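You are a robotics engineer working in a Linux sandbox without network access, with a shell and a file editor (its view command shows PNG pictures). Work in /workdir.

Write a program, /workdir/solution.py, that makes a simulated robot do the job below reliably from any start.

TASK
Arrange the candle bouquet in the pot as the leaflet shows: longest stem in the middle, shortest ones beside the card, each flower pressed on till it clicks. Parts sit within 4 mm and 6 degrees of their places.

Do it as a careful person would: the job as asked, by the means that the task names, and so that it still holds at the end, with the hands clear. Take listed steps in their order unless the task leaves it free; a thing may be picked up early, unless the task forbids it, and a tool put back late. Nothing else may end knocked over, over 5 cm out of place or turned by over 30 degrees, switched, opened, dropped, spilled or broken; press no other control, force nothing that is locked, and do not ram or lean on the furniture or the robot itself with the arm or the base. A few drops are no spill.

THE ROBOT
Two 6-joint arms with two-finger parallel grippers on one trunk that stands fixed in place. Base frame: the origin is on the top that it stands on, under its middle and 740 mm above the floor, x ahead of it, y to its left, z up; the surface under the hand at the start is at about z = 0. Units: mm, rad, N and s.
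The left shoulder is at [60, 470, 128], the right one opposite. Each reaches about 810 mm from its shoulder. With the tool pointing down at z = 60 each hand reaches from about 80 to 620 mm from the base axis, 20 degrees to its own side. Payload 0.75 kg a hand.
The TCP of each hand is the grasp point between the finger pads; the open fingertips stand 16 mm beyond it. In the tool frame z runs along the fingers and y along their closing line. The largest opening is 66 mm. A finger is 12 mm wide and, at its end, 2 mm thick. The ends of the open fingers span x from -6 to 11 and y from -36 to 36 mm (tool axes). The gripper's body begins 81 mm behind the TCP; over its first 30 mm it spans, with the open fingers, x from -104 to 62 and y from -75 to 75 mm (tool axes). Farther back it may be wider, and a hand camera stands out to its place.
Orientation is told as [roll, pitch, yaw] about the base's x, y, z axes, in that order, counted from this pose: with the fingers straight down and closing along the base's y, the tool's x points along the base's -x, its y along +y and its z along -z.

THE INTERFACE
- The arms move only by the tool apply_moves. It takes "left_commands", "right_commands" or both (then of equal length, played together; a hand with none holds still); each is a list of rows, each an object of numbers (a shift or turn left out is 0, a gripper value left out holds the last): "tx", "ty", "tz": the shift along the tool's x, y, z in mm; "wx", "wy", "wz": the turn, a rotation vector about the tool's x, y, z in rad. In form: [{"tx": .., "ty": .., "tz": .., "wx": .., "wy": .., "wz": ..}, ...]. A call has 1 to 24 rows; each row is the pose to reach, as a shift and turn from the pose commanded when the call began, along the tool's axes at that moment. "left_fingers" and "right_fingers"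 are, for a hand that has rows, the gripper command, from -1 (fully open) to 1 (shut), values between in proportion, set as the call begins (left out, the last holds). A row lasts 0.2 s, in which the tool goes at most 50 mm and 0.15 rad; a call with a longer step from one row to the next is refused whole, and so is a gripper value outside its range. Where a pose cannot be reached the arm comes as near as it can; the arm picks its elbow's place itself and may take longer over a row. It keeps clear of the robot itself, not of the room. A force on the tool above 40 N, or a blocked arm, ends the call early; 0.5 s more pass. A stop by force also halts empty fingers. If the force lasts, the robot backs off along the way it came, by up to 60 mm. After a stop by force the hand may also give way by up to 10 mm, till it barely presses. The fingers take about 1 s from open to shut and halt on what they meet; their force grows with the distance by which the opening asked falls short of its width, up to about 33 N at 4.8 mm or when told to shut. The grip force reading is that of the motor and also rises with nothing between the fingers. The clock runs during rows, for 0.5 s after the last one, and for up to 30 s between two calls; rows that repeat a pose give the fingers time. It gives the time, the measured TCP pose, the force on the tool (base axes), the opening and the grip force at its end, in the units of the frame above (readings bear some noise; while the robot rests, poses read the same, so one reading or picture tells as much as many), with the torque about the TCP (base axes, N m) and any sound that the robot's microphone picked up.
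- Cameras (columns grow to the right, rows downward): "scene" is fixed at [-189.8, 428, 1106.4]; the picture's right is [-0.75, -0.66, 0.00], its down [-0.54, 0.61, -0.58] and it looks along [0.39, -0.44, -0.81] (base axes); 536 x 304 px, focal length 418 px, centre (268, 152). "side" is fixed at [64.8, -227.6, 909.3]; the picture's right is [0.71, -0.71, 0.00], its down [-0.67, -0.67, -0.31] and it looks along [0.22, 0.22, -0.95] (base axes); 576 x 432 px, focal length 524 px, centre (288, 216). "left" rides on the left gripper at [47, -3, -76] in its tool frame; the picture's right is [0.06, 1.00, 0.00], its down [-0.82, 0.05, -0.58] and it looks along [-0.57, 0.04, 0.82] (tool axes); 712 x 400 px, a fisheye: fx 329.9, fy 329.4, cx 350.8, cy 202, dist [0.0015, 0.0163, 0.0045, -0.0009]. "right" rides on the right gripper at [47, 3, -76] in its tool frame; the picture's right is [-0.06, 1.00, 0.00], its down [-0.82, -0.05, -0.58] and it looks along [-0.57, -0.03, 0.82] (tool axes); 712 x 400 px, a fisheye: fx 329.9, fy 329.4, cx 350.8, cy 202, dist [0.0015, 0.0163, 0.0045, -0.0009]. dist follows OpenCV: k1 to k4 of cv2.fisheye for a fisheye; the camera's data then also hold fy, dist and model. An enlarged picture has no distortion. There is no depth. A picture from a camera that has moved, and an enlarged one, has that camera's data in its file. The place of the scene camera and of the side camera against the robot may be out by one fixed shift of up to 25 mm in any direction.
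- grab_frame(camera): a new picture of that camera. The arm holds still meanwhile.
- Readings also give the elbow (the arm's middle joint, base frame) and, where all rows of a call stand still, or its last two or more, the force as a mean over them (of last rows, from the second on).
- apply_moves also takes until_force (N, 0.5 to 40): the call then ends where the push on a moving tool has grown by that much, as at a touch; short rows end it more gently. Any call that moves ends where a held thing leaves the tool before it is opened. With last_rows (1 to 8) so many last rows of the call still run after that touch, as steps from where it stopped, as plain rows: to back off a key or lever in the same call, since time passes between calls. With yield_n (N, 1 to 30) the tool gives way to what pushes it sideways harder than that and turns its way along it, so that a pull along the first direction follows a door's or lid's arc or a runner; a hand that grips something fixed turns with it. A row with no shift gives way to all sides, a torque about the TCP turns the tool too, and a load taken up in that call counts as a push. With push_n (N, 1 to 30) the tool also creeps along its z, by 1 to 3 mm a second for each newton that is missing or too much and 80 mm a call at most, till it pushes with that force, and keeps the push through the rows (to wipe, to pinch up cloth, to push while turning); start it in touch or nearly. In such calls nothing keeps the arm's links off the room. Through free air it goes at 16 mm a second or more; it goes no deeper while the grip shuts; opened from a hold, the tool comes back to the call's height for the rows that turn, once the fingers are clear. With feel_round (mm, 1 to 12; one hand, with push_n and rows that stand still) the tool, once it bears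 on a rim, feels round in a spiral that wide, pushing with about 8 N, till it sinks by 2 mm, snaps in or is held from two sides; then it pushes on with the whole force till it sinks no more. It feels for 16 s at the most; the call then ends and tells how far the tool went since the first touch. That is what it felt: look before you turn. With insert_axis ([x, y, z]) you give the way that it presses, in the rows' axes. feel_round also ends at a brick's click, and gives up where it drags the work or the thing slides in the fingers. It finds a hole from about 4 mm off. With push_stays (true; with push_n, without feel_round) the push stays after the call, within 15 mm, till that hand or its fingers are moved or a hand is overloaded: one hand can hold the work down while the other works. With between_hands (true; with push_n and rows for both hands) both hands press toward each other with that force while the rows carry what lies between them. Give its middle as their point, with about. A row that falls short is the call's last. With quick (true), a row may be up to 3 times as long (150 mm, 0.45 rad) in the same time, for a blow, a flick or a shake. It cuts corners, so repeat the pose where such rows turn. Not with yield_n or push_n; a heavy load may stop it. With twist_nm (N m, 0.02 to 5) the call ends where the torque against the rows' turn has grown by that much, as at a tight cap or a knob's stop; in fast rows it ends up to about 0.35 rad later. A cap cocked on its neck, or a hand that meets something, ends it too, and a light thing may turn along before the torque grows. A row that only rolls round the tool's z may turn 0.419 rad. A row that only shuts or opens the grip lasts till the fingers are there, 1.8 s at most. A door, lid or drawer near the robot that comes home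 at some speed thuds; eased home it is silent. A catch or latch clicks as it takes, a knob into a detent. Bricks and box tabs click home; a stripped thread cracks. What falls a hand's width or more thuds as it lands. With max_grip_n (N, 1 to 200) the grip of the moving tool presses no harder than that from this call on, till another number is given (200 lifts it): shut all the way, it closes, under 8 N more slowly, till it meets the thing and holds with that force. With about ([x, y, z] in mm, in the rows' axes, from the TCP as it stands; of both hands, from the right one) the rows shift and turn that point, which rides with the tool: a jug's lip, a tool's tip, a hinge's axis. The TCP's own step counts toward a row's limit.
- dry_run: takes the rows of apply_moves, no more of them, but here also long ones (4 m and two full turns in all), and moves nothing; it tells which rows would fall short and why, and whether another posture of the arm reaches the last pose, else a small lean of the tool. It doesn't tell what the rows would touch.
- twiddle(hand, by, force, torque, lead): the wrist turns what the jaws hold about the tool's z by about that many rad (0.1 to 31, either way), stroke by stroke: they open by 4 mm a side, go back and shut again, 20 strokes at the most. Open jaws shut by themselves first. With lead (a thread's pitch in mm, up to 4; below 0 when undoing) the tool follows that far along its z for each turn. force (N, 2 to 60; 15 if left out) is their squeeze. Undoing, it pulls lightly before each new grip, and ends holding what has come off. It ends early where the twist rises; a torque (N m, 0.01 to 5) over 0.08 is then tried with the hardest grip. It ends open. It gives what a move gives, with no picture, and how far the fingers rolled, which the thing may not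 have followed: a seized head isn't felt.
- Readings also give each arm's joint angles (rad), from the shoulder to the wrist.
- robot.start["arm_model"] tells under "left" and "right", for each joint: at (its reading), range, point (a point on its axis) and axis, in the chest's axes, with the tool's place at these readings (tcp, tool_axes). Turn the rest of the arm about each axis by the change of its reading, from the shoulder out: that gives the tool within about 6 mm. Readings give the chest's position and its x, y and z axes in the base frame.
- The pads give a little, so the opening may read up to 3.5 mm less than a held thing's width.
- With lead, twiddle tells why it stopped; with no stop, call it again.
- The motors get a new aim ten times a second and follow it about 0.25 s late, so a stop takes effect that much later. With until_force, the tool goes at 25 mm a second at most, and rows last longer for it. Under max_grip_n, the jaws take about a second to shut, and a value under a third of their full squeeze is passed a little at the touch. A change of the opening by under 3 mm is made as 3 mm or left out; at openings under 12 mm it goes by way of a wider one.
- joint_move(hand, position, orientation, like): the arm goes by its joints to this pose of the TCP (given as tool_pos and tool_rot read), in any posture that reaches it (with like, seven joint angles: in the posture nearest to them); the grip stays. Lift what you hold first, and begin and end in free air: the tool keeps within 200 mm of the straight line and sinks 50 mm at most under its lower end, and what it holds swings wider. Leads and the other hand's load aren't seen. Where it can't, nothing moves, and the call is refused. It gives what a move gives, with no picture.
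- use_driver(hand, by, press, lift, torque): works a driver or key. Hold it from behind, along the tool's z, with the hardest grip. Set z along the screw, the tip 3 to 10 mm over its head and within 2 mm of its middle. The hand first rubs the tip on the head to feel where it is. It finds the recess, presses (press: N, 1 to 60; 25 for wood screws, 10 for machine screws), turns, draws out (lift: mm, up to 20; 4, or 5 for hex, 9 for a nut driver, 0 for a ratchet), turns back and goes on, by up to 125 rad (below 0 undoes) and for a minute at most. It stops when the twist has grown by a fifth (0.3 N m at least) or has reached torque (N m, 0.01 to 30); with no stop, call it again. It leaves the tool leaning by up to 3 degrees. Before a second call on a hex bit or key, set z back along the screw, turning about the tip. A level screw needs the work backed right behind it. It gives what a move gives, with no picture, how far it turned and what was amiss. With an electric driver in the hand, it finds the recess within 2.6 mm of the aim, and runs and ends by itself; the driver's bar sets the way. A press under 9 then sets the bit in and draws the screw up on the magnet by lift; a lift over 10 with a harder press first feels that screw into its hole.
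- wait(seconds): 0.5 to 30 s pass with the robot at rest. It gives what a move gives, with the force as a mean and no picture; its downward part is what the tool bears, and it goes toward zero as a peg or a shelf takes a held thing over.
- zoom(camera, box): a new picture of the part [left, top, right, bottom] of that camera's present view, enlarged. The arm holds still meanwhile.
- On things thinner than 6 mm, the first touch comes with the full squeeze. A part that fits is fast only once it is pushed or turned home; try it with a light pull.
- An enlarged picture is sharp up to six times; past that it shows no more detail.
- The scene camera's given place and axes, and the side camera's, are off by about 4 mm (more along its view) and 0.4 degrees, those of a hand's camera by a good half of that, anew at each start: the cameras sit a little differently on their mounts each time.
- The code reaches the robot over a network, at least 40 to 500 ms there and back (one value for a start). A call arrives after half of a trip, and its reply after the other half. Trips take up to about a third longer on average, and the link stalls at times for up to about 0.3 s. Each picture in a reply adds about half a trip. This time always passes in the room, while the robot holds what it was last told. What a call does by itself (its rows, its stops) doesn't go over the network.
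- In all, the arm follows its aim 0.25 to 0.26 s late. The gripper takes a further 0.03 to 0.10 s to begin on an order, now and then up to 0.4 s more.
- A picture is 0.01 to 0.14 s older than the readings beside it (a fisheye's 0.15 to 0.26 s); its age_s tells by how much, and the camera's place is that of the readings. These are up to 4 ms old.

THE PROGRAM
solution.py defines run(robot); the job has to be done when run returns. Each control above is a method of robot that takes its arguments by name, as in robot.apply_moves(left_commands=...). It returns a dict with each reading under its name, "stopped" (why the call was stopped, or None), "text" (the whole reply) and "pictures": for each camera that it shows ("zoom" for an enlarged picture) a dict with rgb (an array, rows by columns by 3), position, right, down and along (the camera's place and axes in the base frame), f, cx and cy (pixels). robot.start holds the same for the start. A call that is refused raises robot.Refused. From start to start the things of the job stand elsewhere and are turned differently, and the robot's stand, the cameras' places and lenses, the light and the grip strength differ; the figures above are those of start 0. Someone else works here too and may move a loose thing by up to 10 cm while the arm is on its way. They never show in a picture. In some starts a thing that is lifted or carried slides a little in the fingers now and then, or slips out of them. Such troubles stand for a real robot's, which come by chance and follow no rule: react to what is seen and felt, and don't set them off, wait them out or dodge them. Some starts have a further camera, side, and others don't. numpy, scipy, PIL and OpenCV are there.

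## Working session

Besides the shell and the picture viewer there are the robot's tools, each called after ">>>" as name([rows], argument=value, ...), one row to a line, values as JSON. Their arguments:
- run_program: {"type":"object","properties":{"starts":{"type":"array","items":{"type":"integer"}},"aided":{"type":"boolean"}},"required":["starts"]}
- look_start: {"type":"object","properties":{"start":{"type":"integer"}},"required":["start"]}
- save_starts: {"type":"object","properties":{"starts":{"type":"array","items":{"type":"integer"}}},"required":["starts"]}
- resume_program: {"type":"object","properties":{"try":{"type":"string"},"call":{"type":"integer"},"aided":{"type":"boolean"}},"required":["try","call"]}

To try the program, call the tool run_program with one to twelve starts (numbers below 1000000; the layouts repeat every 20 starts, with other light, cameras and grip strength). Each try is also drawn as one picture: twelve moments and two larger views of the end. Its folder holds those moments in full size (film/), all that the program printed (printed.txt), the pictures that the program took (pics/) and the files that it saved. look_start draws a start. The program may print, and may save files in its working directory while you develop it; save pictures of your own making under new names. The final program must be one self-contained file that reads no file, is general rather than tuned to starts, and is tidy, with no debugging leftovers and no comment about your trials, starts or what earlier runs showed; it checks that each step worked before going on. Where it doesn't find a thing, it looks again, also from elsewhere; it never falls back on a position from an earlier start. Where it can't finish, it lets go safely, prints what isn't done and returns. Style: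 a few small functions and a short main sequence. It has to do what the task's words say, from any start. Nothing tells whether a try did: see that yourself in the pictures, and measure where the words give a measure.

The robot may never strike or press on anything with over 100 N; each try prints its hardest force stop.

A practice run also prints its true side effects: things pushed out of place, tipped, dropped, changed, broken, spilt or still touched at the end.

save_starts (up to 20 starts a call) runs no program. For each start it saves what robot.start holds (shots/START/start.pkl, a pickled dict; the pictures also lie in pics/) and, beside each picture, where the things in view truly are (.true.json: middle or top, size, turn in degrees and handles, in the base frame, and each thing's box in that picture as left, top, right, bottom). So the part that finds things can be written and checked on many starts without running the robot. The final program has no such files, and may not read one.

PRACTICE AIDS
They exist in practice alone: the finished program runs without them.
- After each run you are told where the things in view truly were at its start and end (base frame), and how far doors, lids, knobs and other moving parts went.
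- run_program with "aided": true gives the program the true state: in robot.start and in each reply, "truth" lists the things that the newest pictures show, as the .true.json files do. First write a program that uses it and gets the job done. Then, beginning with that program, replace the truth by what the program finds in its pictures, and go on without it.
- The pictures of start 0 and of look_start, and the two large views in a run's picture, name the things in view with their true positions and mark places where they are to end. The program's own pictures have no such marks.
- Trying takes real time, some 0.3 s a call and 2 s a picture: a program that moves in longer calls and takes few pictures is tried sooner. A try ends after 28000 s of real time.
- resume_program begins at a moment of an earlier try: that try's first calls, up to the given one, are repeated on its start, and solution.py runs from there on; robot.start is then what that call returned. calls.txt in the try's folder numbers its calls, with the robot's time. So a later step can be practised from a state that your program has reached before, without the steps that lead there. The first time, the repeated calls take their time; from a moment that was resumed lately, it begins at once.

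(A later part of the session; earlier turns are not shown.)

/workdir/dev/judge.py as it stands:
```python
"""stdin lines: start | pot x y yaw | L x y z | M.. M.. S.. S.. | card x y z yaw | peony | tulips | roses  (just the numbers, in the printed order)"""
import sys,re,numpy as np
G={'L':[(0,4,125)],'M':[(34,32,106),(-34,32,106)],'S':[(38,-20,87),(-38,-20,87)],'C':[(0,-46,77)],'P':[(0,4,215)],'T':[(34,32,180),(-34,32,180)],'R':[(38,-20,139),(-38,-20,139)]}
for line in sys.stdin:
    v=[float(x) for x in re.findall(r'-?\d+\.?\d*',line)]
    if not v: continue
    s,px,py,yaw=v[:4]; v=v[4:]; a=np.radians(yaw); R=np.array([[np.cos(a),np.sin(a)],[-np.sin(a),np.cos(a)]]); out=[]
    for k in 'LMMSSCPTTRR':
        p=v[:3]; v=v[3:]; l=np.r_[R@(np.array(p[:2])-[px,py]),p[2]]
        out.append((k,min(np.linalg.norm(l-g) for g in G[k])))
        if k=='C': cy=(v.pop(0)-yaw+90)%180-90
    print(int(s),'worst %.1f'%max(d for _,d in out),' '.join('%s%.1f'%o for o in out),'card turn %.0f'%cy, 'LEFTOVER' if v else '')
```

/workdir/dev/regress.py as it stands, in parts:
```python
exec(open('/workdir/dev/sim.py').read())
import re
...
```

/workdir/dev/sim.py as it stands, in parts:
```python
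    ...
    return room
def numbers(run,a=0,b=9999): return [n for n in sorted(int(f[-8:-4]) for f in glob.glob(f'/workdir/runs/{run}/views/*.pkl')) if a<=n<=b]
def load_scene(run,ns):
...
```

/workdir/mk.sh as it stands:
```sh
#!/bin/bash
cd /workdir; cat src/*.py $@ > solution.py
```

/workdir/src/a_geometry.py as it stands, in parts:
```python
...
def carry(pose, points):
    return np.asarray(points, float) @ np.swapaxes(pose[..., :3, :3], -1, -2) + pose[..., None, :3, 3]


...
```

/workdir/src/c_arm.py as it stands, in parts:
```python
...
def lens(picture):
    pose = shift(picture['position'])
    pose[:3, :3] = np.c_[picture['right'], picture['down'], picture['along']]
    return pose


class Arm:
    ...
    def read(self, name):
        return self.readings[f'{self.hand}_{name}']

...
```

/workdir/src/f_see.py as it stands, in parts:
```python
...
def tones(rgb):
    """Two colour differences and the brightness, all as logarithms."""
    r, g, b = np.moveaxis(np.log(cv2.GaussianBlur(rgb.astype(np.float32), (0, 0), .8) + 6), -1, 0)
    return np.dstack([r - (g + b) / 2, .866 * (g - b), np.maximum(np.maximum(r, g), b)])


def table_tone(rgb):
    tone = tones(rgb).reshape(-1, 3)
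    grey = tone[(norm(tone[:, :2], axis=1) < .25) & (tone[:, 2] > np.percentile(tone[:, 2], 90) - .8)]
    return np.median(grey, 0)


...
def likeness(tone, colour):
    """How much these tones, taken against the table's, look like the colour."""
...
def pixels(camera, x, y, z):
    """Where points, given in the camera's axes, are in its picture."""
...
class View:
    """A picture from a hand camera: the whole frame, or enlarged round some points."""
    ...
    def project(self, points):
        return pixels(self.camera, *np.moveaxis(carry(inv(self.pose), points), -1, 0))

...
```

View /tmp/m.png

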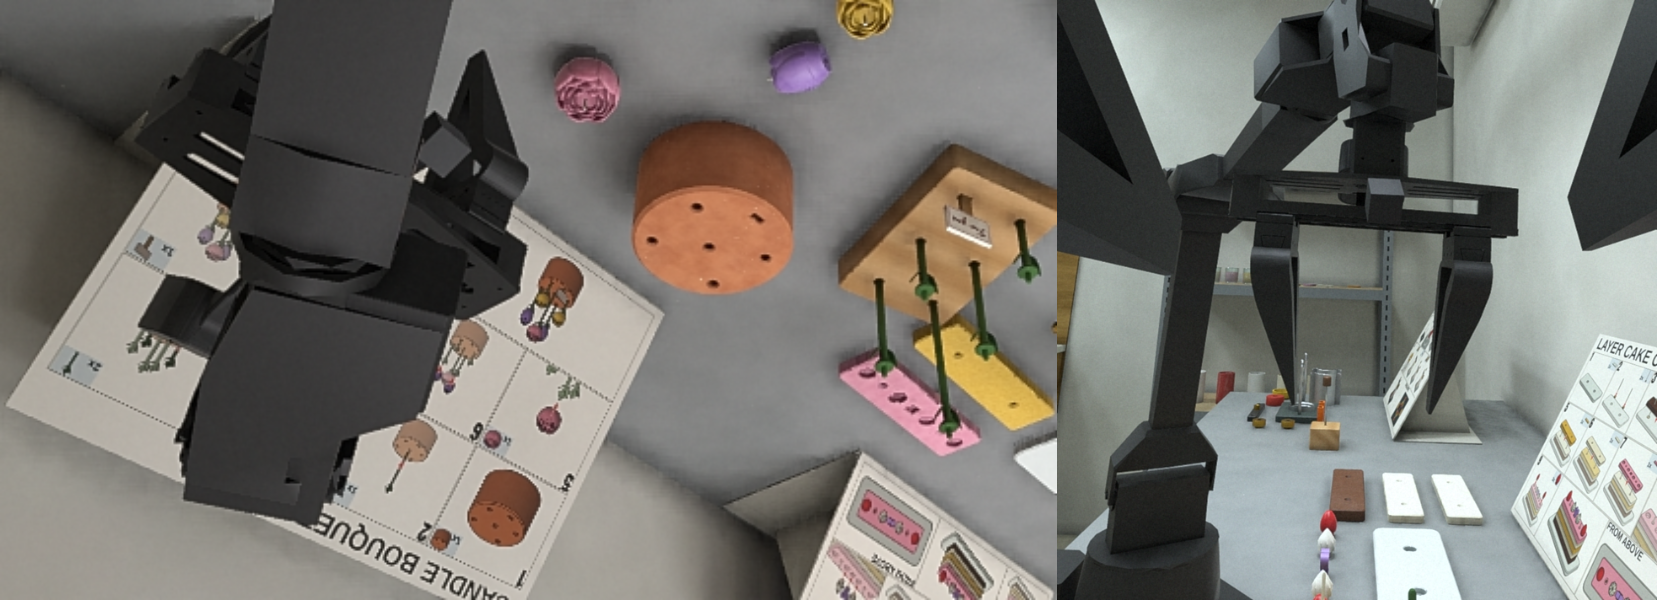

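```bash
cd /workdir && cat > /tmp/leaf.py <<'EOF'
exec(open('/workdir/dev/sim.py').read())
best={}; u,v=np.meshgrid(np.linspace(-200,200,400),np.linspace(150,-150,300))
for run in sorted(glob.glob('runs/02[2-7]_*')):
    lay=int(run.split('start')[1])%20
    if lay in best: continue
    D=[(f,pickle.load(open(f,'rb'))) for f in sorted(glob.glob(run+'/views/*.pkl'))]
    T=[t for _,d in D for t in d['truth'] or [] if t['name']=='leaflet' and t['centre'][0]>480 and abs(t['centre'][1])<200]
    if not T: continue
    t=T[0]; y=np.radians(t['yaw']); right=np.array([np.cos(y),np.sin(y),0]); back=np.array([-np.sin(y),np.cos(y),0]); up=.58*back+[0,0,.81]
    P=np.array(t['centre'])+u[...,None]*right+v[...,None]*up
    for f,d in D:
        if d['camera'].get('model')!='fisheye': continue
        w=View.__new__(View); w.__dict__.update(d); s=w.project(P[::10,::10]); ok=((s>0)&(s<[712,400])).all(-1).mean()
        if ok<.6: continue
        s=w.project(P).astype(np.float32); im=cv2.remap(cv2.imread(f[:-3]+'jpg'),s[...,0],s[...,1],cv2.INTER_CUBIC)
        sc=(im.min(2)>110).mean()*(cv2.Canny(im,60,140)>0).mean()
        if sc>best.get(lay,(0,))[0]: best[lay]=(sc,im)
ims=[]
for k in sorted(best):
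    im=best[k][1].copy(); cv2.putText(im,str(k),(5,25),0,.9,(0,0,255),2); ims.append(im)
print(sorted(best))
while len(ims)%5: ims.append(ims[0]*0)
cv2.imwrite('/tmp/leaf.png',np.vstack([np.hstack(ims[i:i+5]) for i in range(0,len(ims),5)]))
EOF
python3 /tmp/leaf.py
```

```text
[0, 1, 2, 3, 4, 5, 6, 7, 8, 9, 10, 11, 12, 13, 14, 15, 16, 17, 18, 19]
```

View /tmp/leaf.png

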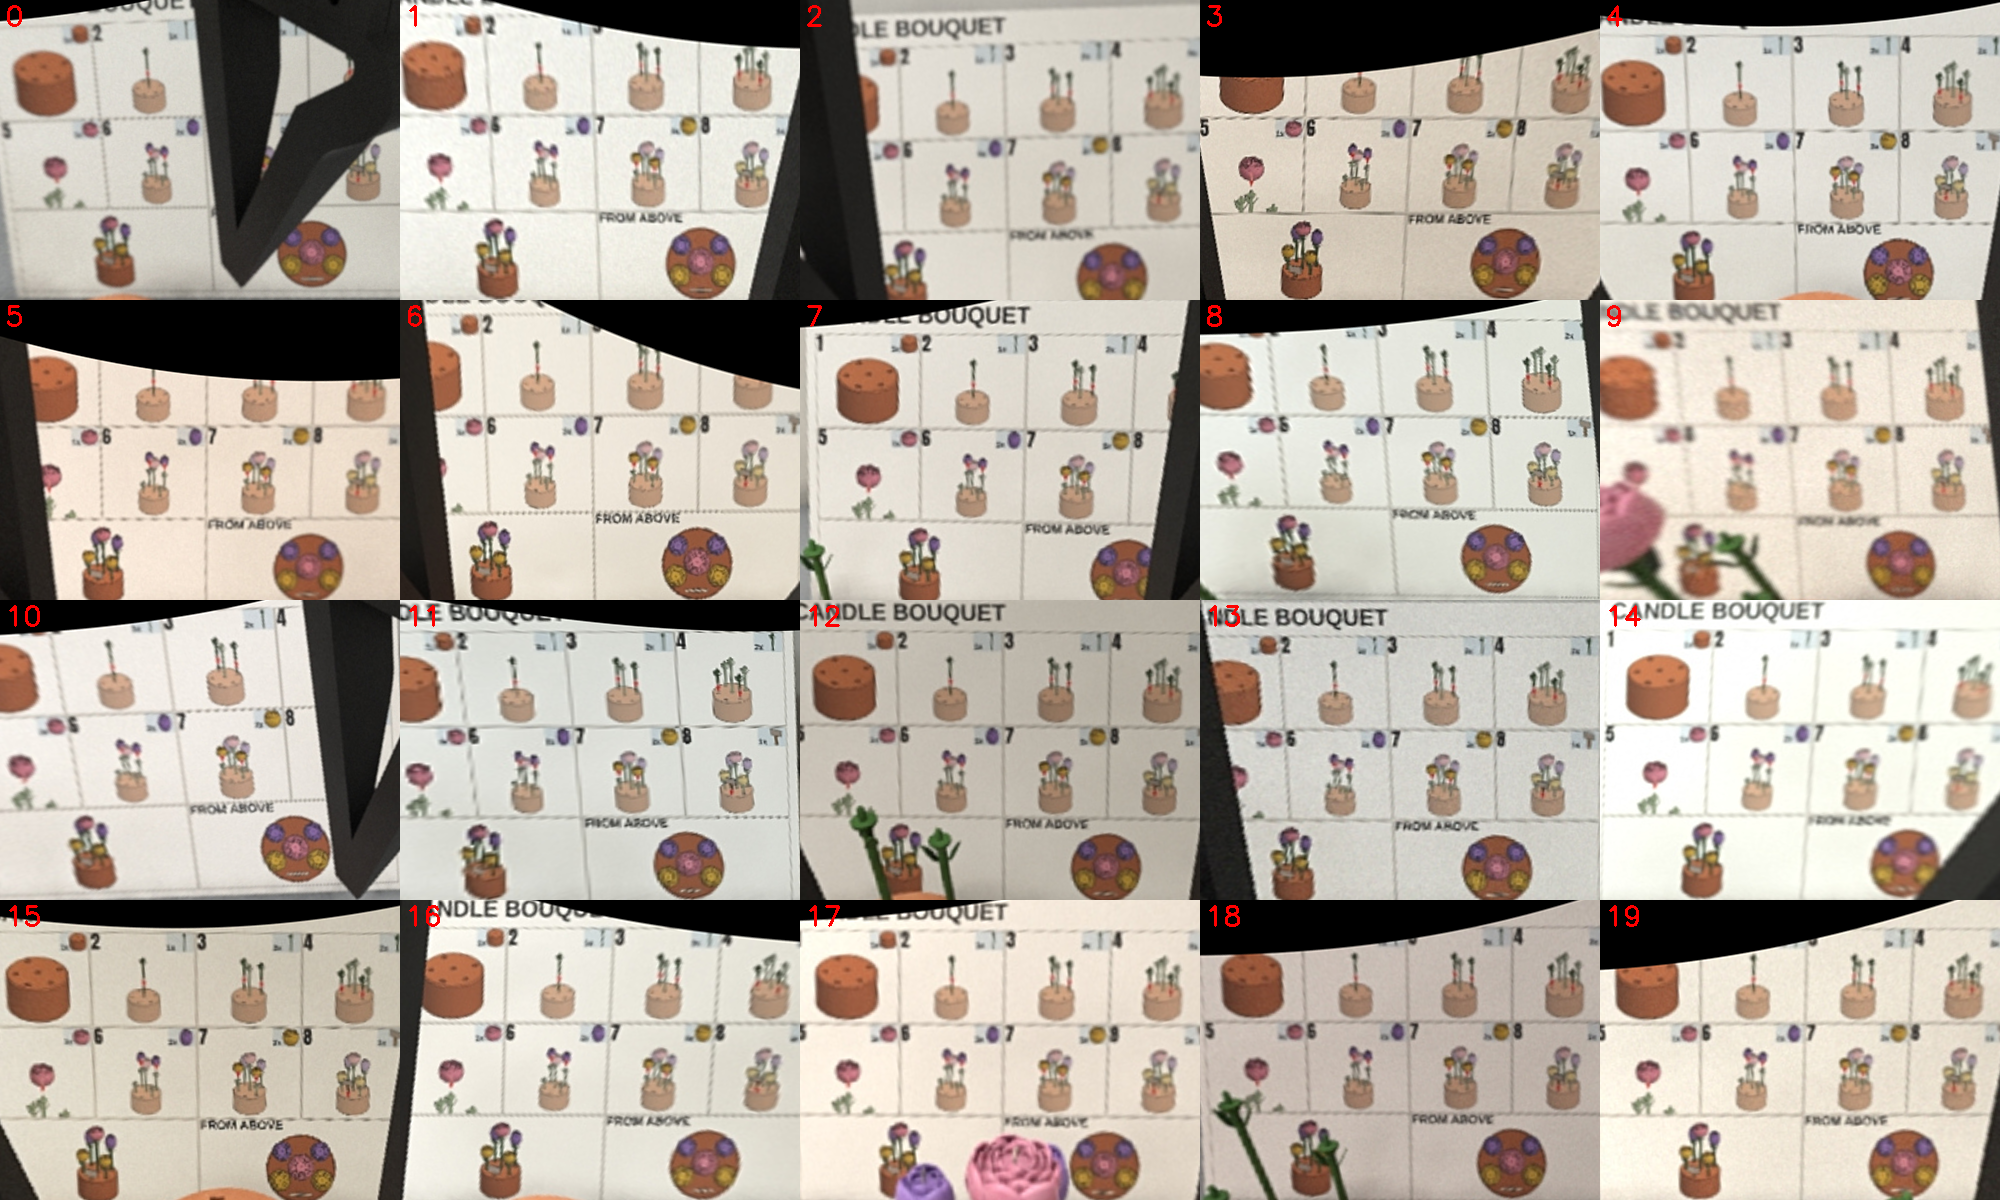

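```bash
cd /workdir && ./mk.sh && python3 -c "import solution; print(solution.run)" && rm -rf __pycache__ log.txt && cp -r src old/src_h && md5sum solution.py
```

```text
<function run at 0x7fc874919120>
5ed8f239e11a753171a277983a3c852f  solution.py
```

>>> run_program(starts=[102,104,106,107,108,113])

```text
start 102: the program ran to its end; ended at 1857 s after 1160 calls; force stops 0; side effects: none; picture: runs/028_start102/film.png
truly, at the start (base frame, mm): terracotta pot middle [368.0, 17.0, 38.0], turned -88.0 degrees; long flower stem middle [392.0, 231.0, 86.0], turned -86.0 degrees; medium flower stem middle [396.0, 173.0, 67.0], turned -86.0 degrees; medium flower stem middle [332.0, 225.0, 67.0], turned -86.0 degrees; short flower stem middle [336.0, 169.0, 48.0], turned -86.0 degrees; short flower stem middle [272.0, 220.0, 48.0], turned -86.0 degrees; greeting pick middle [276.0, 164.0, 38.0], turned -86.0 degrees; pink peony candle middle [433.0, -97.0, 20.0], turned -68.0 degrees; purple tulip candle middle [321.0, -122.0, 17.0], turned -49.0 degrees; purple tulip candle middle [359.0, -191.0, 17.0], turned 172.0 degrees; yellow rose candle middle [172.0, -59.0, 19.0], turned 50.0 degrees; yellow rose candle middle [324.0, -257.0, 19.0], turned 22.0 degrees; stem block middle [334.0, 197.0, 14.0], turned -86.0 degrees; brass-footed wick middle [280.0, 375.0, 45.0], turned -90.0 degrees; yellow wax layer middle [370.0, 390.0, 8.0], turned -90.0 degrees; leaflet middle [648.0, 51.0, 133.0], turned -91.0 degrees
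truly, at the end (base frame, mm): terracotta pot middle [369.0, 15.0, 38.0], turned -89.0 degrees; long flower stem middle [373.0, 15.0, 125.0], turned -87.0 degrees; medium flower stem middle [401.0, -18.0, 106.0], turned -93.0 degrees; medium flower stem middle [400.0, 50.0, 106.0], turned -55.0 degrees; short flower stem middle [348.0, 53.0, 87.0], turned 52.0 degrees; short flower stem middle [349.0, -23.0, 87.0], turned -95.0 degrees; greeting pick middle [323.0, 15.0, 77.0], turned -89.0 degrees; pink peony candle middle [373.0, 15.0, 215.0], turned -70.0 degrees; purple tulip candle middle [400.0, 50.0, 180.0], turned 74.0 degrees; purple tulip candle middle [401.0, -18.0, 180.0], turned -56.0 degrees; yellow rose candle middle [349.0, -23.0, 139.0], turned -50.0 degrees; yellow rose candle middle [348.0, 53.0, 139.0], turned 24.0 degrees; brass-footed wick middle [280.0, 375.0, 45.0], turned -90.0 degrees; brass-footed wick middle [280.0, 445.0, 45.0], turned -90.0 degrees; yellow wax layer middle [370.0, 390.0, 8.0], turned -90.0 degrees; pink wax layer middle [455.0, 390.0, 7.0], turned -90.0 degrees
Trouble: the tulip is not where it was.
Trouble: the rose is not where it was.
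The bouquet is finished.

start 104: the program ran to its end; ended at 852 s after 604 calls; force stops 0; side effects: none; picture: runs/028_start104/film.png
truly, at the start (base frame, mm): terracotta pot middle [393.0, 26.0, 38.0], turned -2.0 degrees; long flower stem middle [329.0, 227.0, 86.0], turned -85.0 degrees; medium flower stem middle [334.0, 169.0, 67.0], turned -85.0 degrees; medium flower stem middle [270.0, 219.0, 67.0], turned -85.0 degrees; short flower stem middle [275.0, 163.0, 48.0], turned -85.0 degrees; short flower stem middle [210.0, 213.0, 48.0], turned -85.0 degrees; greeting pick middle [215.0, 158.0, 38.0], turned -85.0 degrees; pink peony candle middle [363.0, -189.0, 20.0], turned -78.0 degrees; purple tulip candle middle [230.0, 17.0, 17.0], turned 158.0 degrees; purple tulip candle middle [302.0, -117.0, 17.0], turned -98.0 degrees; yellow rose candle middle [224.0, -137.0, 19.0], turned 164.0 degrees; yellow rose candle middle [40.0, -100.0, 19.0], turned 99.0 degrees; pink wax layer middle [405.0, 390.0, 7.0], turned -90.0 degrees; yellow wax layer middle [320.0, 390.0, 8.0], turned -90.0 degrees; brass-footed wick middle [230.0, 375.0, 45.0], turned -90.0 degrees; stem block middle [272.0, 191.0, 14.0], turned -85.0 degrees
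truly, at the end (base frame, mm): terracotta pot middle [393.0, 26.0, 38.0], turned -2.0 degrees; long flower stem middle [393.0, 30.0, 125.0], turned -50.0 degrees; medium flower stem middle [334.0, 169.0, 67.0], turned -85.0 degrees; medium flower stem middle [270.0, 219.0, 67.0], turned -85.0 degrees; short flower stem middle [275.0, 163.0, 48.0], turned -85.0 degrees; short flower stem middle [210.0, 213.0, 48.0], turned -85.0 degrees; greeting pick middle [215.0, 158.0, 38.0], turned -85.0 degrees; pink peony candle middle [363.0, -189.0, 20.0], turned -78.0 degrees; purple tulip candle middle [230.0, 17.0, 17.0], turned 158.0 degrees; purple tulip candle middle [302.0, -117.0, 17.0], turned -98.0 degrees; yellow rose candle middle [224.0, -137.0, 19.0], turned 164.0 degrees; yellow rose candle middle [40.0, -100.0, 19.0], turned 99.0 degrees; yellow wax layer middle [320.0, 390.0, 8.0], turned -90.0 degrees; brass-footed wick middle [230.0, 375.0, 45.0], turned -90.0 degrees; brass-footed wick middle [230.0, 445.0, 45.0], turned -90.0 degrees; pink wax layer middle [405.0, 390.0, 7.0], turned -90.0 degrees
Trouble: the tulip is not where it was.
Trouble: the tulip is not where it was.
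Trouble: the tulip is not where it was.
Trouble: the tulip is not where it was.
Trouble: the tulip is not where it was.
Trouble: the tulip is not where it was.
Trouble: the tulip is not where it was.
Trouble: the tulip is not where it was.
Trouble: the tulip is not where it was.
Not done: medium stem, medium stem, short stem, short stem, peony, tulip, tulip, rose, rose, greeting pick.

start 106: the program ran to its end; ended at 2156 s after 1285 calls; force stops 0; side effects: none; picture: runs/028_start106/film.png
truly, at the start (base frame, mm): terracotta pot middle [297.0, -27.0, 38.0], turned -97.0 degrees; long flower stem middle [428.0, 167.0, 86.0], turned -105.0 degrees; medium flower stem middle [413.0, 111.0, 67.0], turned -105.0 degrees; medium flower stem middle [370.0, 181.0, 67.0], turned -105.0 degrees; short flower stem middle [355.0, 127.0, 48.0], turned -105.0 degrees; short flower stem middle [312.0, 197.0, 48.0], turned -105.0 degrees; greeting pick middle [297.0, 143.0, 38.0], turned -105.0 degrees; pink peony candle middle [430.0, -151.0, 20.0], turned -24.0 degrees; purple tulip candle middle [353.0, -179.0, 17.0], turned 106.0 degrees; purple tulip candle middle [269.0, -164.0, 17.0], turned 105.0 degrees; yellow rose candle middle [93.0, -88.0, 19.0], turned 84.0 degrees; yellow rose candle middle [107.0, -148.0, 19.0], turned 76.0 degrees; stem block middle [362.0, 154.0, 14.0], turned -105.0 degrees; brass-footed wick middle [230.0, 325.0, 45.0], turned -90.0 degrees; yellow wax layer middle [320.0, 340.0, 8.0], turned -90.0 degrees; pink wax layer middle [405.0, 340.0, 7.0], turned -90.0 degrees
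truly, at the end (base frame, mm): terracotta pot middle [257.0, 13.0, 38.0], turned -100.0 degrees; long flower stem middle [261.0, 13.0, 125.0], turned -118.0 degrees; medium flower stem middle [283.0, -26.0, 106.0], turned -82.0 degrees; medium flower stem middle [295.0, 41.0, 106.0], turned -105.0 degrees; short flower stem middle [231.0, -21.0, 87.0], turned -9.0 degrees; short flower stem middle [244.0, 54.0, 87.0], turned 103.0 degrees; greeting pick middle [212.0, 21.0, 77.0], turned 80.0 degrees; pink peony candle middle [261.0, 13.0, 215.0], turned 20.0 degrees; purple tulip candle middle [283.0, -26.0, 180.0], turned -69.0 degrees; purple tulip candle middle [295.0, 41.0, 180.0], turned -100.0 degrees; yellow rose candle middle [231.0, -21.0, 139.0], turned -44.0 degrees; yellow rose candle middle [244.0, 54.0, 139.0], turned 111.0 degrees; yellow wax layer middle [320.0, 340.0, 8.0], turned -90.0 degrees; brass-footed wick middle [230.0, 395.0, 45.0], turned -90.0 degrees; brass-footed wick middle [230.0, 325.0, 45.0], turned -90.0 degrees; pink wax layer middle [405.0, 340.0, 7.0], turned -90.0 degrees
Trouble: the pot is not where it was.
The bouquet is finished.

start 107: the program ran to its end; ended at 1900 s after 1360 calls; force stops 0; side effects: none; picture: runs/028_start107/film.png
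truly, at the start (base frame, mm): terracotta pot middle [345.0, -12.0, 38.0], turned -87.0 degrees; long flower stem middle [424.0, 195.0, 86.0], turned -86.0 degrees; medium flower stem middle [428.0, 137.0, 67.0], turned -86.0 degrees; medium flower stem middle [364.0, 189.0, 67.0], turned -86.0 degrees; short flower stem middle [368.0, 133.0, 48.0], turned -86.0 degrees; short flower stem middle [304.0, 184.0, 48.0], turned -86.0 degrees; greeting pick middle [308.0, 128.0, 38.0], turned -86.0 degrees; pink peony candle middle [387.0, -156.0, 20.0], turned -35.0 degrees; purple tulip candle middle [211.0, -109.0, 23.0], turned -81.0 degrees; purple tulip candle middle [373.0, -233.0, 17.0], turned 80.0 degrees; yellow rose candle middle [147.0, -121.0, 19.0], turned -157.0 degrees; yellow rose candle middle [175.0, -202.0, 19.0], turned 121.0 degrees; stem block middle [366.0, 161.0, 14.0], turned -86.0 degrees; brass-footed wick middle [230.0, 325.0, 45.0], turned -90.0 degrees; leaflet middle [571.0, -30.0, 133.0], turned -90.0 degrees; yellow wax layer middle [320.0, 340.0, 8.0], turned -90.0 degrees
truly, at the end (base frame, mm): terracotta pot middle [345.0, -12.0, 38.0], turned -87.0 degrees; long flower stem middle [349.0, -12.0, 125.0], turned -81.0 degrees; medium flower stem middle [379.0, -44.0, 106.0], turned -38.0 degrees; medium flower stem middle [375.0, 24.0, 106.0], turned -54.0 degrees; short flower stem middle [323.0, 25.0, 87.0], turned 28.0 degrees; short flower stem middle [327.0, -51.0, 87.0], turned -100.0 degrees; greeting pick middle [299.0, -15.0, 77.0], turned -87.0 degrees; pink peony candle middle [348.0, -12.0, 215.0], turned -70.0 degrees; purple tulip candle middle [375.0, 24.0, 180.0], turned -98.0 degrees; purple tulip candle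 middle [379.0, -44.0, 180.0], turned -63.0 degrees; yellow rose candle middle [327.0, -51.0, 139.0], turned -128.0 degrees; yellow rose candle middle [323.0, 27.0, 139.0], turned 112.0 degrees; brass-footed wick middle [230.0, 395.0, 45.0], turned -90.0 degrees; yellow wax layer middle [320.0, 340.0, 8.0], turned -90.0 degrees; brass-footed wick middle [230.0, 325.0, 45.0], turned -90.0 degrees; pink wax layer middle [405.0, 340.0, 7.0], turned -90.0 degrees
Trouble: the rose is not where it was.
Trouble: the tulip is not where it was.
Trouble: the tulip is not where it was.
Trouble: the tulip is not where it was.
The bouquet is finished.

start 108: the program ran to its end; ended at 1858 s after 1185 calls; force stops 0; side effects: none; picture: runs/028_start108/film.png
truly, at the start (base frame, mm): terracotta pot middle [278.0, 65.0, 38.0], turned -100.0 degrees; long flower stem middle [451.0, 259.0, 86.0], turned -90.0 degrees; medium flower stem middle [452.0, 201.0, 67.0], turned -90.0 degrees; medium flower stem middle [391.0, 257.0, 67.0], turned -90.0 degrees; short flower stem middle [392.0, 201.0, 48.0], turned -90.0 degrees; short flower stem middle [331.0, 256.0, 48.0], turned -90.0 degrees; greeting pick middle [332.0, 200.0, 38.0], turned -90.0 degrees; pink peony candle middle [376.0, -60.0, 20.0], turned 25.0 degrees; purple tulip candle middle [273.0, -51.0, 17.0], turned -136.0 degrees; purple tulip candle middle [321.0, -154.0, 17.0], turned 93.0 degrees; yellow rose candle middle [153.0, 53.0, 19.0], turned -28.0 degrees; yellow rose candle middle [122.0, -108.0, 19.0], turned 161.0 degrees; stem block middle [391.0, 229.0, 14.0], turned -90.0 degrees; leaflet middle [598.0, 115.0, 133.0], turned -89.0 degrees; brass-footed wick middle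 [230.0, 425.0, 45.0], turned -90.0 degrees; yellow wax layer middle [320.0, 440.0, 8.0], turned -90.0 degrees
truly, at the end (base frame, mm): terracotta pot middle [278.0, 65.0, 38.0], turned -100.0 degrees; long flower stem middle [281.0, 64.0, 125.0], turned -125.0 degrees; medium flower stem middle [304.0, 27.0, 106.0], turned 44.0 degrees; medium flower stem middle [315.0, 94.0, 106.0], turned -83.0 degrees; short flower stem middle [264.0, 106.0, 87.0], turned -54.0 degrees; short flower stem middle [252.0, 32.0, 87.0], turned -128.0 degrees; greeting pick middle [232.0, 73.0, 77.0], turned -100.0 degrees; pink peony candle middle [282.0, 62.0, 215.0], turned -14.0 degrees; purple tulip candle middle [315.0, 94.0, 180.0], turned 61.0 degrees; purple tulip candle middle [304.0, 27.0, 180.0], turned -70.0 degrees; yellow rose candle middle [252.0, 32.0, 139.0], turned 9.0 degrees; yellow rose candle middle [264.0, 106.0, 139.0], turned -120.0 degrees; brass-footed wick middle [230.0, 425.0, 45.0], turned -90.0 degrees; yellow wax layer middle [320.0, 440.0, 8.0], turned -90.0 degrees; pink wax layer middle [405.0, 440.0, 7.0], turned -90.0 degrees; brass-footed wick middle [230.0, 495.0, 45.0], turned -90.0 degrees
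The bouquet is finished.

start 113: the program ran to its end; ended at 1781 s after 1034 calls; force stops 0; side effects: none; picture: runs/028_start113/film.png
truly, at the start (base frame, mm): terracotta pot middle [293.0, -82.0, 38.0], turned -85.0 degrees; long flower stem middle [364.0, 109.0, 86.0], turned -81.0 degrees; medium flower stem middle [373.0, 51.0, 67.0], turned -81.0 degrees; medium flower stem middle [305.0, 98.0, 67.0], turned -81.0 degrees; short flower stem middle [313.0, 42.0, 48.0], turned -81.0 degrees; short flower stem middle [246.0, 89.0, 48.0], turned -81.0 degrees; greeting pick middle [254.0, 33.0, 38.0], turned -81.0 degrees; pink peony candle middle [402.0, -177.0, 20.0], turned -6.0 degrees; purple tulip candle middle [253.0, -222.0, 23.0], turned -81.0 degrees; purple tulip candle middle [410.0, -306.0, 17.0], turned -173.0 degrees; yellow rose candle middle [176.0, -148.0, 19.0], turned -179.0 degrees; yellow rose candle middle [158.0, -261.0, 19.0], turned -160.0 degrees; stem block middle [309.0, 70.0, 14.0], turned -81.0 degrees; leaflet middle [579.0, 39.0, 133.0], turned -86.0 degrees; yellow wax layer middle [320.0, 290.0, 8.0], turned -90.0 degrees; brass-footed wick middle [230.0, 275.0, 45.0], turned -90.0 degrees
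truly, at the end (base frame, mm): terracotta pot middle [293.0, -82.0, 38.0], turned -85.0 degrees; long flower stem middle [296.0, -81.0, 125.0], turned -60.0 degrees; medium flower stem middle [327.0, -114.0, 106.0], turned -58.0 degrees; medium flower stem middle [322.0, -46.0, 106.0], turned -55.0 degrees; short flower stem middle [270.0, -45.0, 87.0], turned 17.0 degrees; short flower stem middle [276.0, -122.0, 87.0], turned -117.0 degrees; greeting pick middle [247.0, -86.0, 77.0], turned -85.0 degrees; pink peony candle middle [296.0, -81.0, 215.0], turned 1.0 degrees; purple tulip candle middle [322.0, -46.0, 180.0], turned -57.0 degrees; purple tulip candle middle [327.0, -114.0, 180.0], turned -45.0 degrees; yellow rose candle middle [276.0, -122.0, 139.0], turned -146.0 degrees; yellow rose candle middle [269.0, -44.0, 139.0], turned 26.0 degrees; brass-footed wick middle [230.0, 345.0, 45.0], turned -90.0 degrees; yellow wax layer middle [320.0, 290.0, 8.0], turned -90.0 degrees; wax strawberry middle [225.0, 435.0, 16.0], turned -90.0 degrees; brass-footed wick middle [230.0, 275.0, 45.0], turned -90.0 degrees
The bouquet is finished.
```

```bash
cd /workdir; python3 dev/judge.py <<'EOF'
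102 369 15 -89 373 15 125 401 -18 106 400 50 106 348 53 87 349 -23 87 323 15 77 -89 373 15 215 400 50 180 401 -18 180 349 -23 139 348 53 139
106 257 13 -100 261 13 125 283 -26 106 295 41 106 231 -21 87 244 54 87 212 21 77 80 261 13 215 283 -26 180 295 41 180 231 -21 139 244 54 139
107 345 -12 -87 349 -12 125 379 -44 106 375 24 106 323 25 87 327 -51 87 299 -15 77 -87 348 -12 215 375 24 180 379 -44 180 327 -51 139 323 27 139
108 278 65 -100 281 64 125 304 27 106 315 94 106 264 106 87 252 32 87 232 73 77 -100 282 62 215 315 94 180 304 27 180 252 32 139 264 106 139
113 293 -82 -85 296 -81 125 327 -114 106 322 -46 106 270 -45 87 276 -122 87 247 -86 77 -85 296 -81 215 322 -46 180 327 -114 180 276 -122 139 269 -44 139
EOF
ls runs/028_start104; ls runs/028_start104/pics | grep png | tr '\n' ' ' | sed 's/.png//g' | cut -c1-2200; cat runs/028_start104/pics/$(ls runs/028_start104/pics | grep json | tail -1) | cut -c1-500
```

```text
102 worst 0.8 L0.1 M0.7 M0.6 S0.5 S0.7 C0.8 P0.1 T0.6 T0.7 R0.7 R0.5 card turn 0 
106 worst 0.7 L0.7 M0.4 M0.6 S0.3 S0.1 C0.3 P0.7 T0.4 T0.6 R0.3 R0.1 card turn 0 
107 worst 2.1 L0.2 M0.4 M0.4 S0.1 S0.0 C0.6 P1.0 T0.4 T0.4 R0.0 R2.1 card turn 0 
108 worst 2.3 L1.0 M1.1 M1.2 S0.9 S1.0 C0.7 P2.3 T1.2 T1.1 R1.0 R0.9 card turn 0 
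113 worst 2.0 L1.2 M1.2 M0.7 S0.9 S0.6 C0.2 P1.2 T0.7 T1.2 R0.6 R2.0 card turn 0 
calls.txt
film
film.png
pics
printed.txt
solution.py
000_left 000_right 000_scene 000_side 006_left 009_left 013_left 016_left 020_left 025_left 030_right 033_right 037_right 040_right 044_right 047_right 052_left 054_zoom 058_left 060_zoom 064_left 066_zoom 071_left 073_zoom 078_right 080_zoom 084_right 086_zoom 090_right 092_zoom 096_right 098_zoom 103_left 105_zoom 109_left 111_zoom 116_left 118_zoom 124_right 126_zoom 131_right 133_zoom 138_right 140_zoom 145_zoom 147_right 151_left 155_left 158_left 162_left 165_left 168_left 173_right 176_right 180_right 183_right 186_right 189_right 195_zoom 197_right 200_zoom 202_right 208_right 210_zoom 213_right 215_zoom 224_right 230_right 234_right 238_right 242_right 245_right 248_right 251_right 254_right 258_right 261_right 264_right 267_right 273_zoom 277_zoom 285_zoom 289_zoom 310_zoom 314_zoom 318_zoom 320_right 325_left 328_left 331_left 334_left 337_left 340_left 345_right 348_right 351_right 354_right 357_right 360_right 365_zoom 367_right 370_zoom 372_right 377_right 382_left 385_left 388_left 391_left 395_left 398_left 402_right 405_right 408_right 411_right 414_right 418_right 422_zoom 424_right 428_zoom 430_right 435_right 443_left 446_left 449_left 452_left 456_left 459_left 463_right 466_right 469_right 472_right 475_right 479_right 484_zoom 486_right 490_zoom 492_right 496_left 499_left 503_left 506_left 509_left 512_left 516_right 519_right 522_right 525_right 528_right 532_right 536_zoom 538_right 542_left 545_left 548_left 551_left 555_left 558_left 562_right 565_right 568_right 571_right 574_right 577_right 582_zoom 584_right 587_zoom 589_right 593_left 597_left 600_left 603_left 606_left 609_left 613_right 617_right 620_right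 623_right 626_right 629_right 633_zoom 635_right 638_zoom 640_right 646_right 648_zoom 651_right 
{"position": [305.8, -426.3, 416.6], "right": [-0.987, 0.0854, -0.1365], "down": [-0.0172, 0.7874, 0.6163], "along": [0.1602, 0.6105, -0.7756], "f": 329.9, "cx": 350.8, "cy": 202.0, "fy": 329.4, "dist": [0.0015, 0.0163, 0.0045, -0.0009], "model": "fisheye", "age_s": 0.193}
```

```bash
cd /workdir && cat > /tmp/w.py <<'EOF'
import sys,json
exec(open('/workdir/dev/sim.py').read())
run=sys.argv[1]; pts=np.array(eval(sys.argv[2])); ims=[]
for n in sys.argv[3:]:
    f=glob.glob(f'/workdir/runs/{run}/pics/{n}_*.png')[0]; im=cv2.imread(f); c=json.load(open(f[:-3]+'json'))
    for p in pixels(c,*carry(inv(lens(c)),pts).T): cv2.circle(im,tuple(p.round().astype(int)),14,(0,0,255),1)
    im=im[::-1,::-1].copy(); cv2.putText(im,n,(5,25),0,.9,(0,0,255),2); ims.append(im)
h=max(i.shape[0] for i in ims); w=max(i.shape[1] for i in ims); ims=[np.pad(i,((0,h-i.shape[0]),(0,w-i.shape[1]),(0,0))) for i in ims]
while len(ims)%2: ims.append(ims[0]*0)
cv2.imwrite('/tmp/m.png',np.vstack([np.hstack(ims[i:i+2]) for i in range(0,len(ims),2)]))
EOF
python3 /tmp/w.py 028_start104 "[[230,17,17],[302,-117,17]]" 147 320 538 651
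```

```text
(no output)
```

View /tmp/m.png

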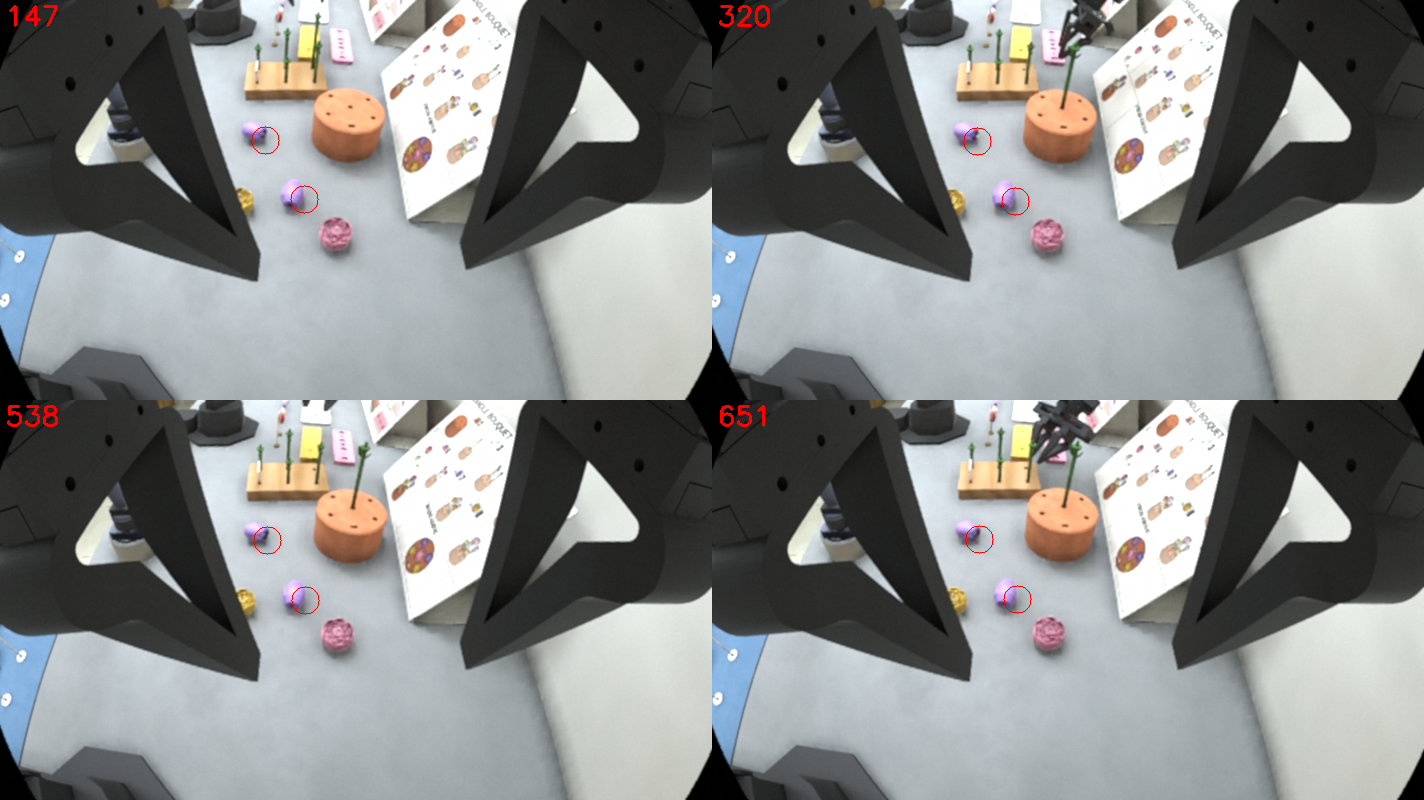

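```bash
cd /workdir && cat > /tmp/w2.py <<'EOF'
exec(open('/workdir/dev/sim.py').read())
R='/workdir/runs/028_start104/pics/'
white=table_tone(cv2.imread(R+'030_right.png')[...,::-1]); print('white',white.round(3).tolist())
rgb=cv2.imread(R+'538_right.png')[...,::-1]; T=tones(rgb)-white; print('own',table_tone(rgb).round(3).tolist())
np.set_printoptions(precision=2)
out=[]
for x,y in (256,133),(294,194):
    u,v=711-x,399-y; p=T[v-5:v+6:2,u-7:u+8:2]; print(np.hypot(p[...,0],p[...,1])); print(p[...,2]); print(rgb[v,u], rgb[v+3,u+3])
    c=rgb[v-25:v+25,u-25:u+25]; m=likeness(T[v-25:v+25,u-25:u+25],'table')
    out+= [c[...,::-1],np.dstack([m*255]*3).astype(np.uint8)]
cv2.imwrite('/tmp/m.png',cv2.resize(np.hstack(out),None,fx=6,fy=6,interpolation=cv2.INTER_NEAREST))
EOF
python3 /tmp/w2.py
```

```text
white [-0.03999999910593033, -0.009999999776482582, 5.324999809265137]
own [-0.04800000041723251, -0.014999999664723873, 5.327000141143799]
[[0.32 0.33 0.32 0.32 0.31 0.3  0.28 0.22]
 [0.35 0.35 0.35 0.34 0.33 0.34 0.34 0.31]
 [0.34 0.36 0.37 0.35 0.35 0.36 0.37 0.36]
 [0.37 0.34 0.32 0.31 0.31 0.33 0.34 0.35]
 [0.32 0.25 0.22 0.21 0.21 0.24 0.26 0.28]
 [0.26 0.21 0.16 0.14 0.13 0.15 0.16 0.19]]
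[[-0.7  -0.39 -0.25 -0.25 -0.28 -0.33 -0.38 -0.38]
 [-0.47 -0.24 -0.18 -0.15 -0.19 -0.26 -0.31 -0.32]
 [-0.21 -0.12 -0.12 -0.06 -0.05 -0.08 -0.13 -0.18]
 [-0.14  0.04  0.11  0.14  0.16  0.15  0.12  0.08]
 [ 0.09  0.21  0.23  0.23  0.23  0.23  0.22  0.22]
 [ 0.22  0.24  0.24  0.24  0.24  0.24  0.24  0.24]]
[170 140 213] [222 190 255]
[[0.36 0.36 0.35 0.34 0.31 0.31 0.32 0.34]
 [0.36 0.35 0.33 0.3  0.26 0.26 0.27 0.3 ]
 [0.35 0.34 0.31 0.26 0.22 0.21 0.22 0.25]
 [0.34 0.31 0.26 0.21 0.17 0.16 0.18 0.21]
 [0.34 0.29 0.23 0.17 0.13 0.14 0.16 0.2 ]
 [0.32 0.28 0.23 0.17 0.14 0.15 0.17 0.2 ]]
[[-0.07  0.06  0.15  0.21  0.23  0.23  0.24  0.22]
 [ 0.    0.12  0.2   0.23  0.24  0.24  0.24  0.23]
 [ 0.09  0.16  0.21  0.23  0.23  0.24  0.24  0.24]
 [ 0.15  0.22  0.24  0.24  0.23  0.24  0.24  0.24]
 [ 0.18  0.23  0.24  0.24  0.24  0.24  0.24  0.23]
 [ 0.2   0.24  0.24  0.24  0.24  0.24  0.24  0.24]]
[220 189 248] [255 227 255]
```

View /tmp/m.png

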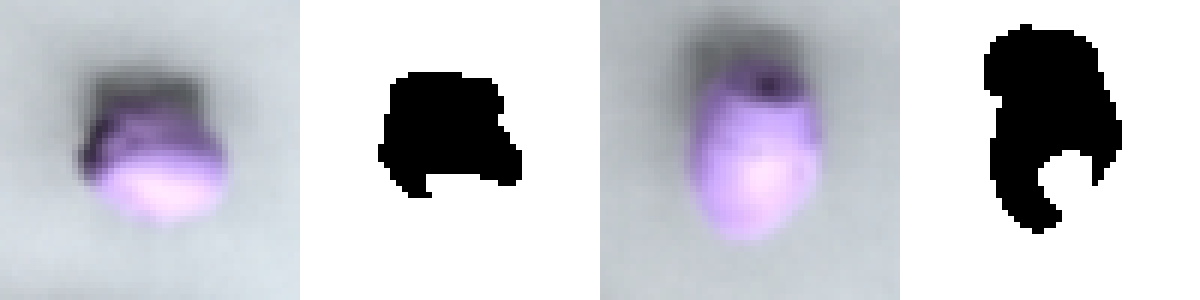

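```bash
cd /workdir && cat > /tmp/w3.py <<'EOF'
exec(open('/workdir/dev/sim.py').read())
import os
for run in sys.argv[1:]:
    F=sorted(glob.glob(f'/workdir/runs/{run}/pics/*.png'),key=lambda f:int(os.path.basename(f).split('_')[0]))[4:]; K=[os.path.basename(f)[:-4].split('_') for f in F]; s=''.join(k[1][0] for k in K)
    import re
    print(run,[(K[m.start()-3],K[m.start()-2],K[m.start()-1]) for m in re.finditer('l{5,}r{5,}',s) if m.start()>5])
rows=[]
for run in sorted(glob.glob('/workdir/runs/02[2-8]_*')):
    o=[]
    for h in 'left','right':
        f=sorted(glob.glob(f'{run}/pics/0[0-9][0-9]_{h}.png'))[1]; w=table_tone(cv2.imread(f)[...,::-1]); o.append(int(np.exp(w[2])-6))
    rows.append((max(o),run[-8:].replace('start','').strip('_'),o))
print(sorted(rows)[::-1][:12]); print(sorted(rows,key=lambda r:min(r[2]))[:6])
EOF
python3 /tmp/w3.py 028_start102 028_start107 028_start106
```

```text
028_start102 [(['548', 'zoom'], ['552', 'zoom'], ['555', 'zoom']), (['892', 'zoom'], ['894', 'left'], ['897', 'zoom'])]
028_start107 [(['725', 'zoom'], ['730', 'zoom'], ['733', 'zoom']), (['784', 'zoom'], ['786', 'left'], ['789', 'zoom']), (['846', 'zoom'], ['848', 'left'], ['851', 'zoom']), (['908', 'zoom'], ['910', 'left'], ['913', 'zoom'])]
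028_start106 [(['094', 'zoom'], ['098', 'right'], ['100', 'zoom'])]
[(199, '104', [167, 199]), (195, '74', [175, 195]), (193, '27', [174, 193]), (193, '113', [169, 193]), (191, '69', [150, 191]), (191, '61', [191, 177]), (189, '107', [162, 189]), (188, '65', [188, 170]), (188, '56', [179, 188]), (187, '26', [171, 187]), (186, '54', [186, 146]), (185, '89', [163, 185])]
[(161, '77', [161, 135]), (158, '81', [142, 158]), (165, '92', [165, 143]), (158, '33', [146, 158]), (186, '54', [186, 146]), (172, '31', [147, 172])]
```

```bash
cd /workdir && cat > /tmp/w4.py <<'EOF'
import sys,glob,cv2,numpy as np
ims=[]
for a in sys.argv[2:]:
    run,n=a.split(':'); f=glob.glob(f'/workdir/runs/{run}/pics/{n}_*.png')[0]; im=cv2.imread(f)[::-1,::-1]; s=380/max(im.shape[:2]); im=cv2.resize(im,None,fx=s,fy=s,interpolation=cv2.INTER_AREA)
    im=np.pad(im,((0,382-im.shape[0]),(0,382-im.shape[1]),(0,0))); cv2.putText(im,a[-7:],(5,25),0,.7,(0,0,255),2); ims.append(im)
c=int(sys.argv[1])
while len(ims)%c: ims.append(ims[0]*0)
cv2.imwrite('/tmp/m.png',np.vstack([np.hstack(ims[i:i+c]) for i in range(0,len(ims),c)]))
EOF
python3 /tmp/w4.py 5 028_start102:{552,555,892,897} 028_start106:100 028_start107:{730,733,784,789,846,851,908,913}; ls runs/028_start102/pics | grep png | awk -F_ '$1>530 && $1<560' | tr '\n' ' '; ls runs/028_start107/pics | grep png | awk -F_ '$1>700 && $1<740' | tr '\n' ' '
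```

```text
548_zoom.png 552_zoom.png 555_zoom.png 557_left.png 725_zoom.png 730_zoom.png 733_zoom.png 735_left.png 739_left.png 
```

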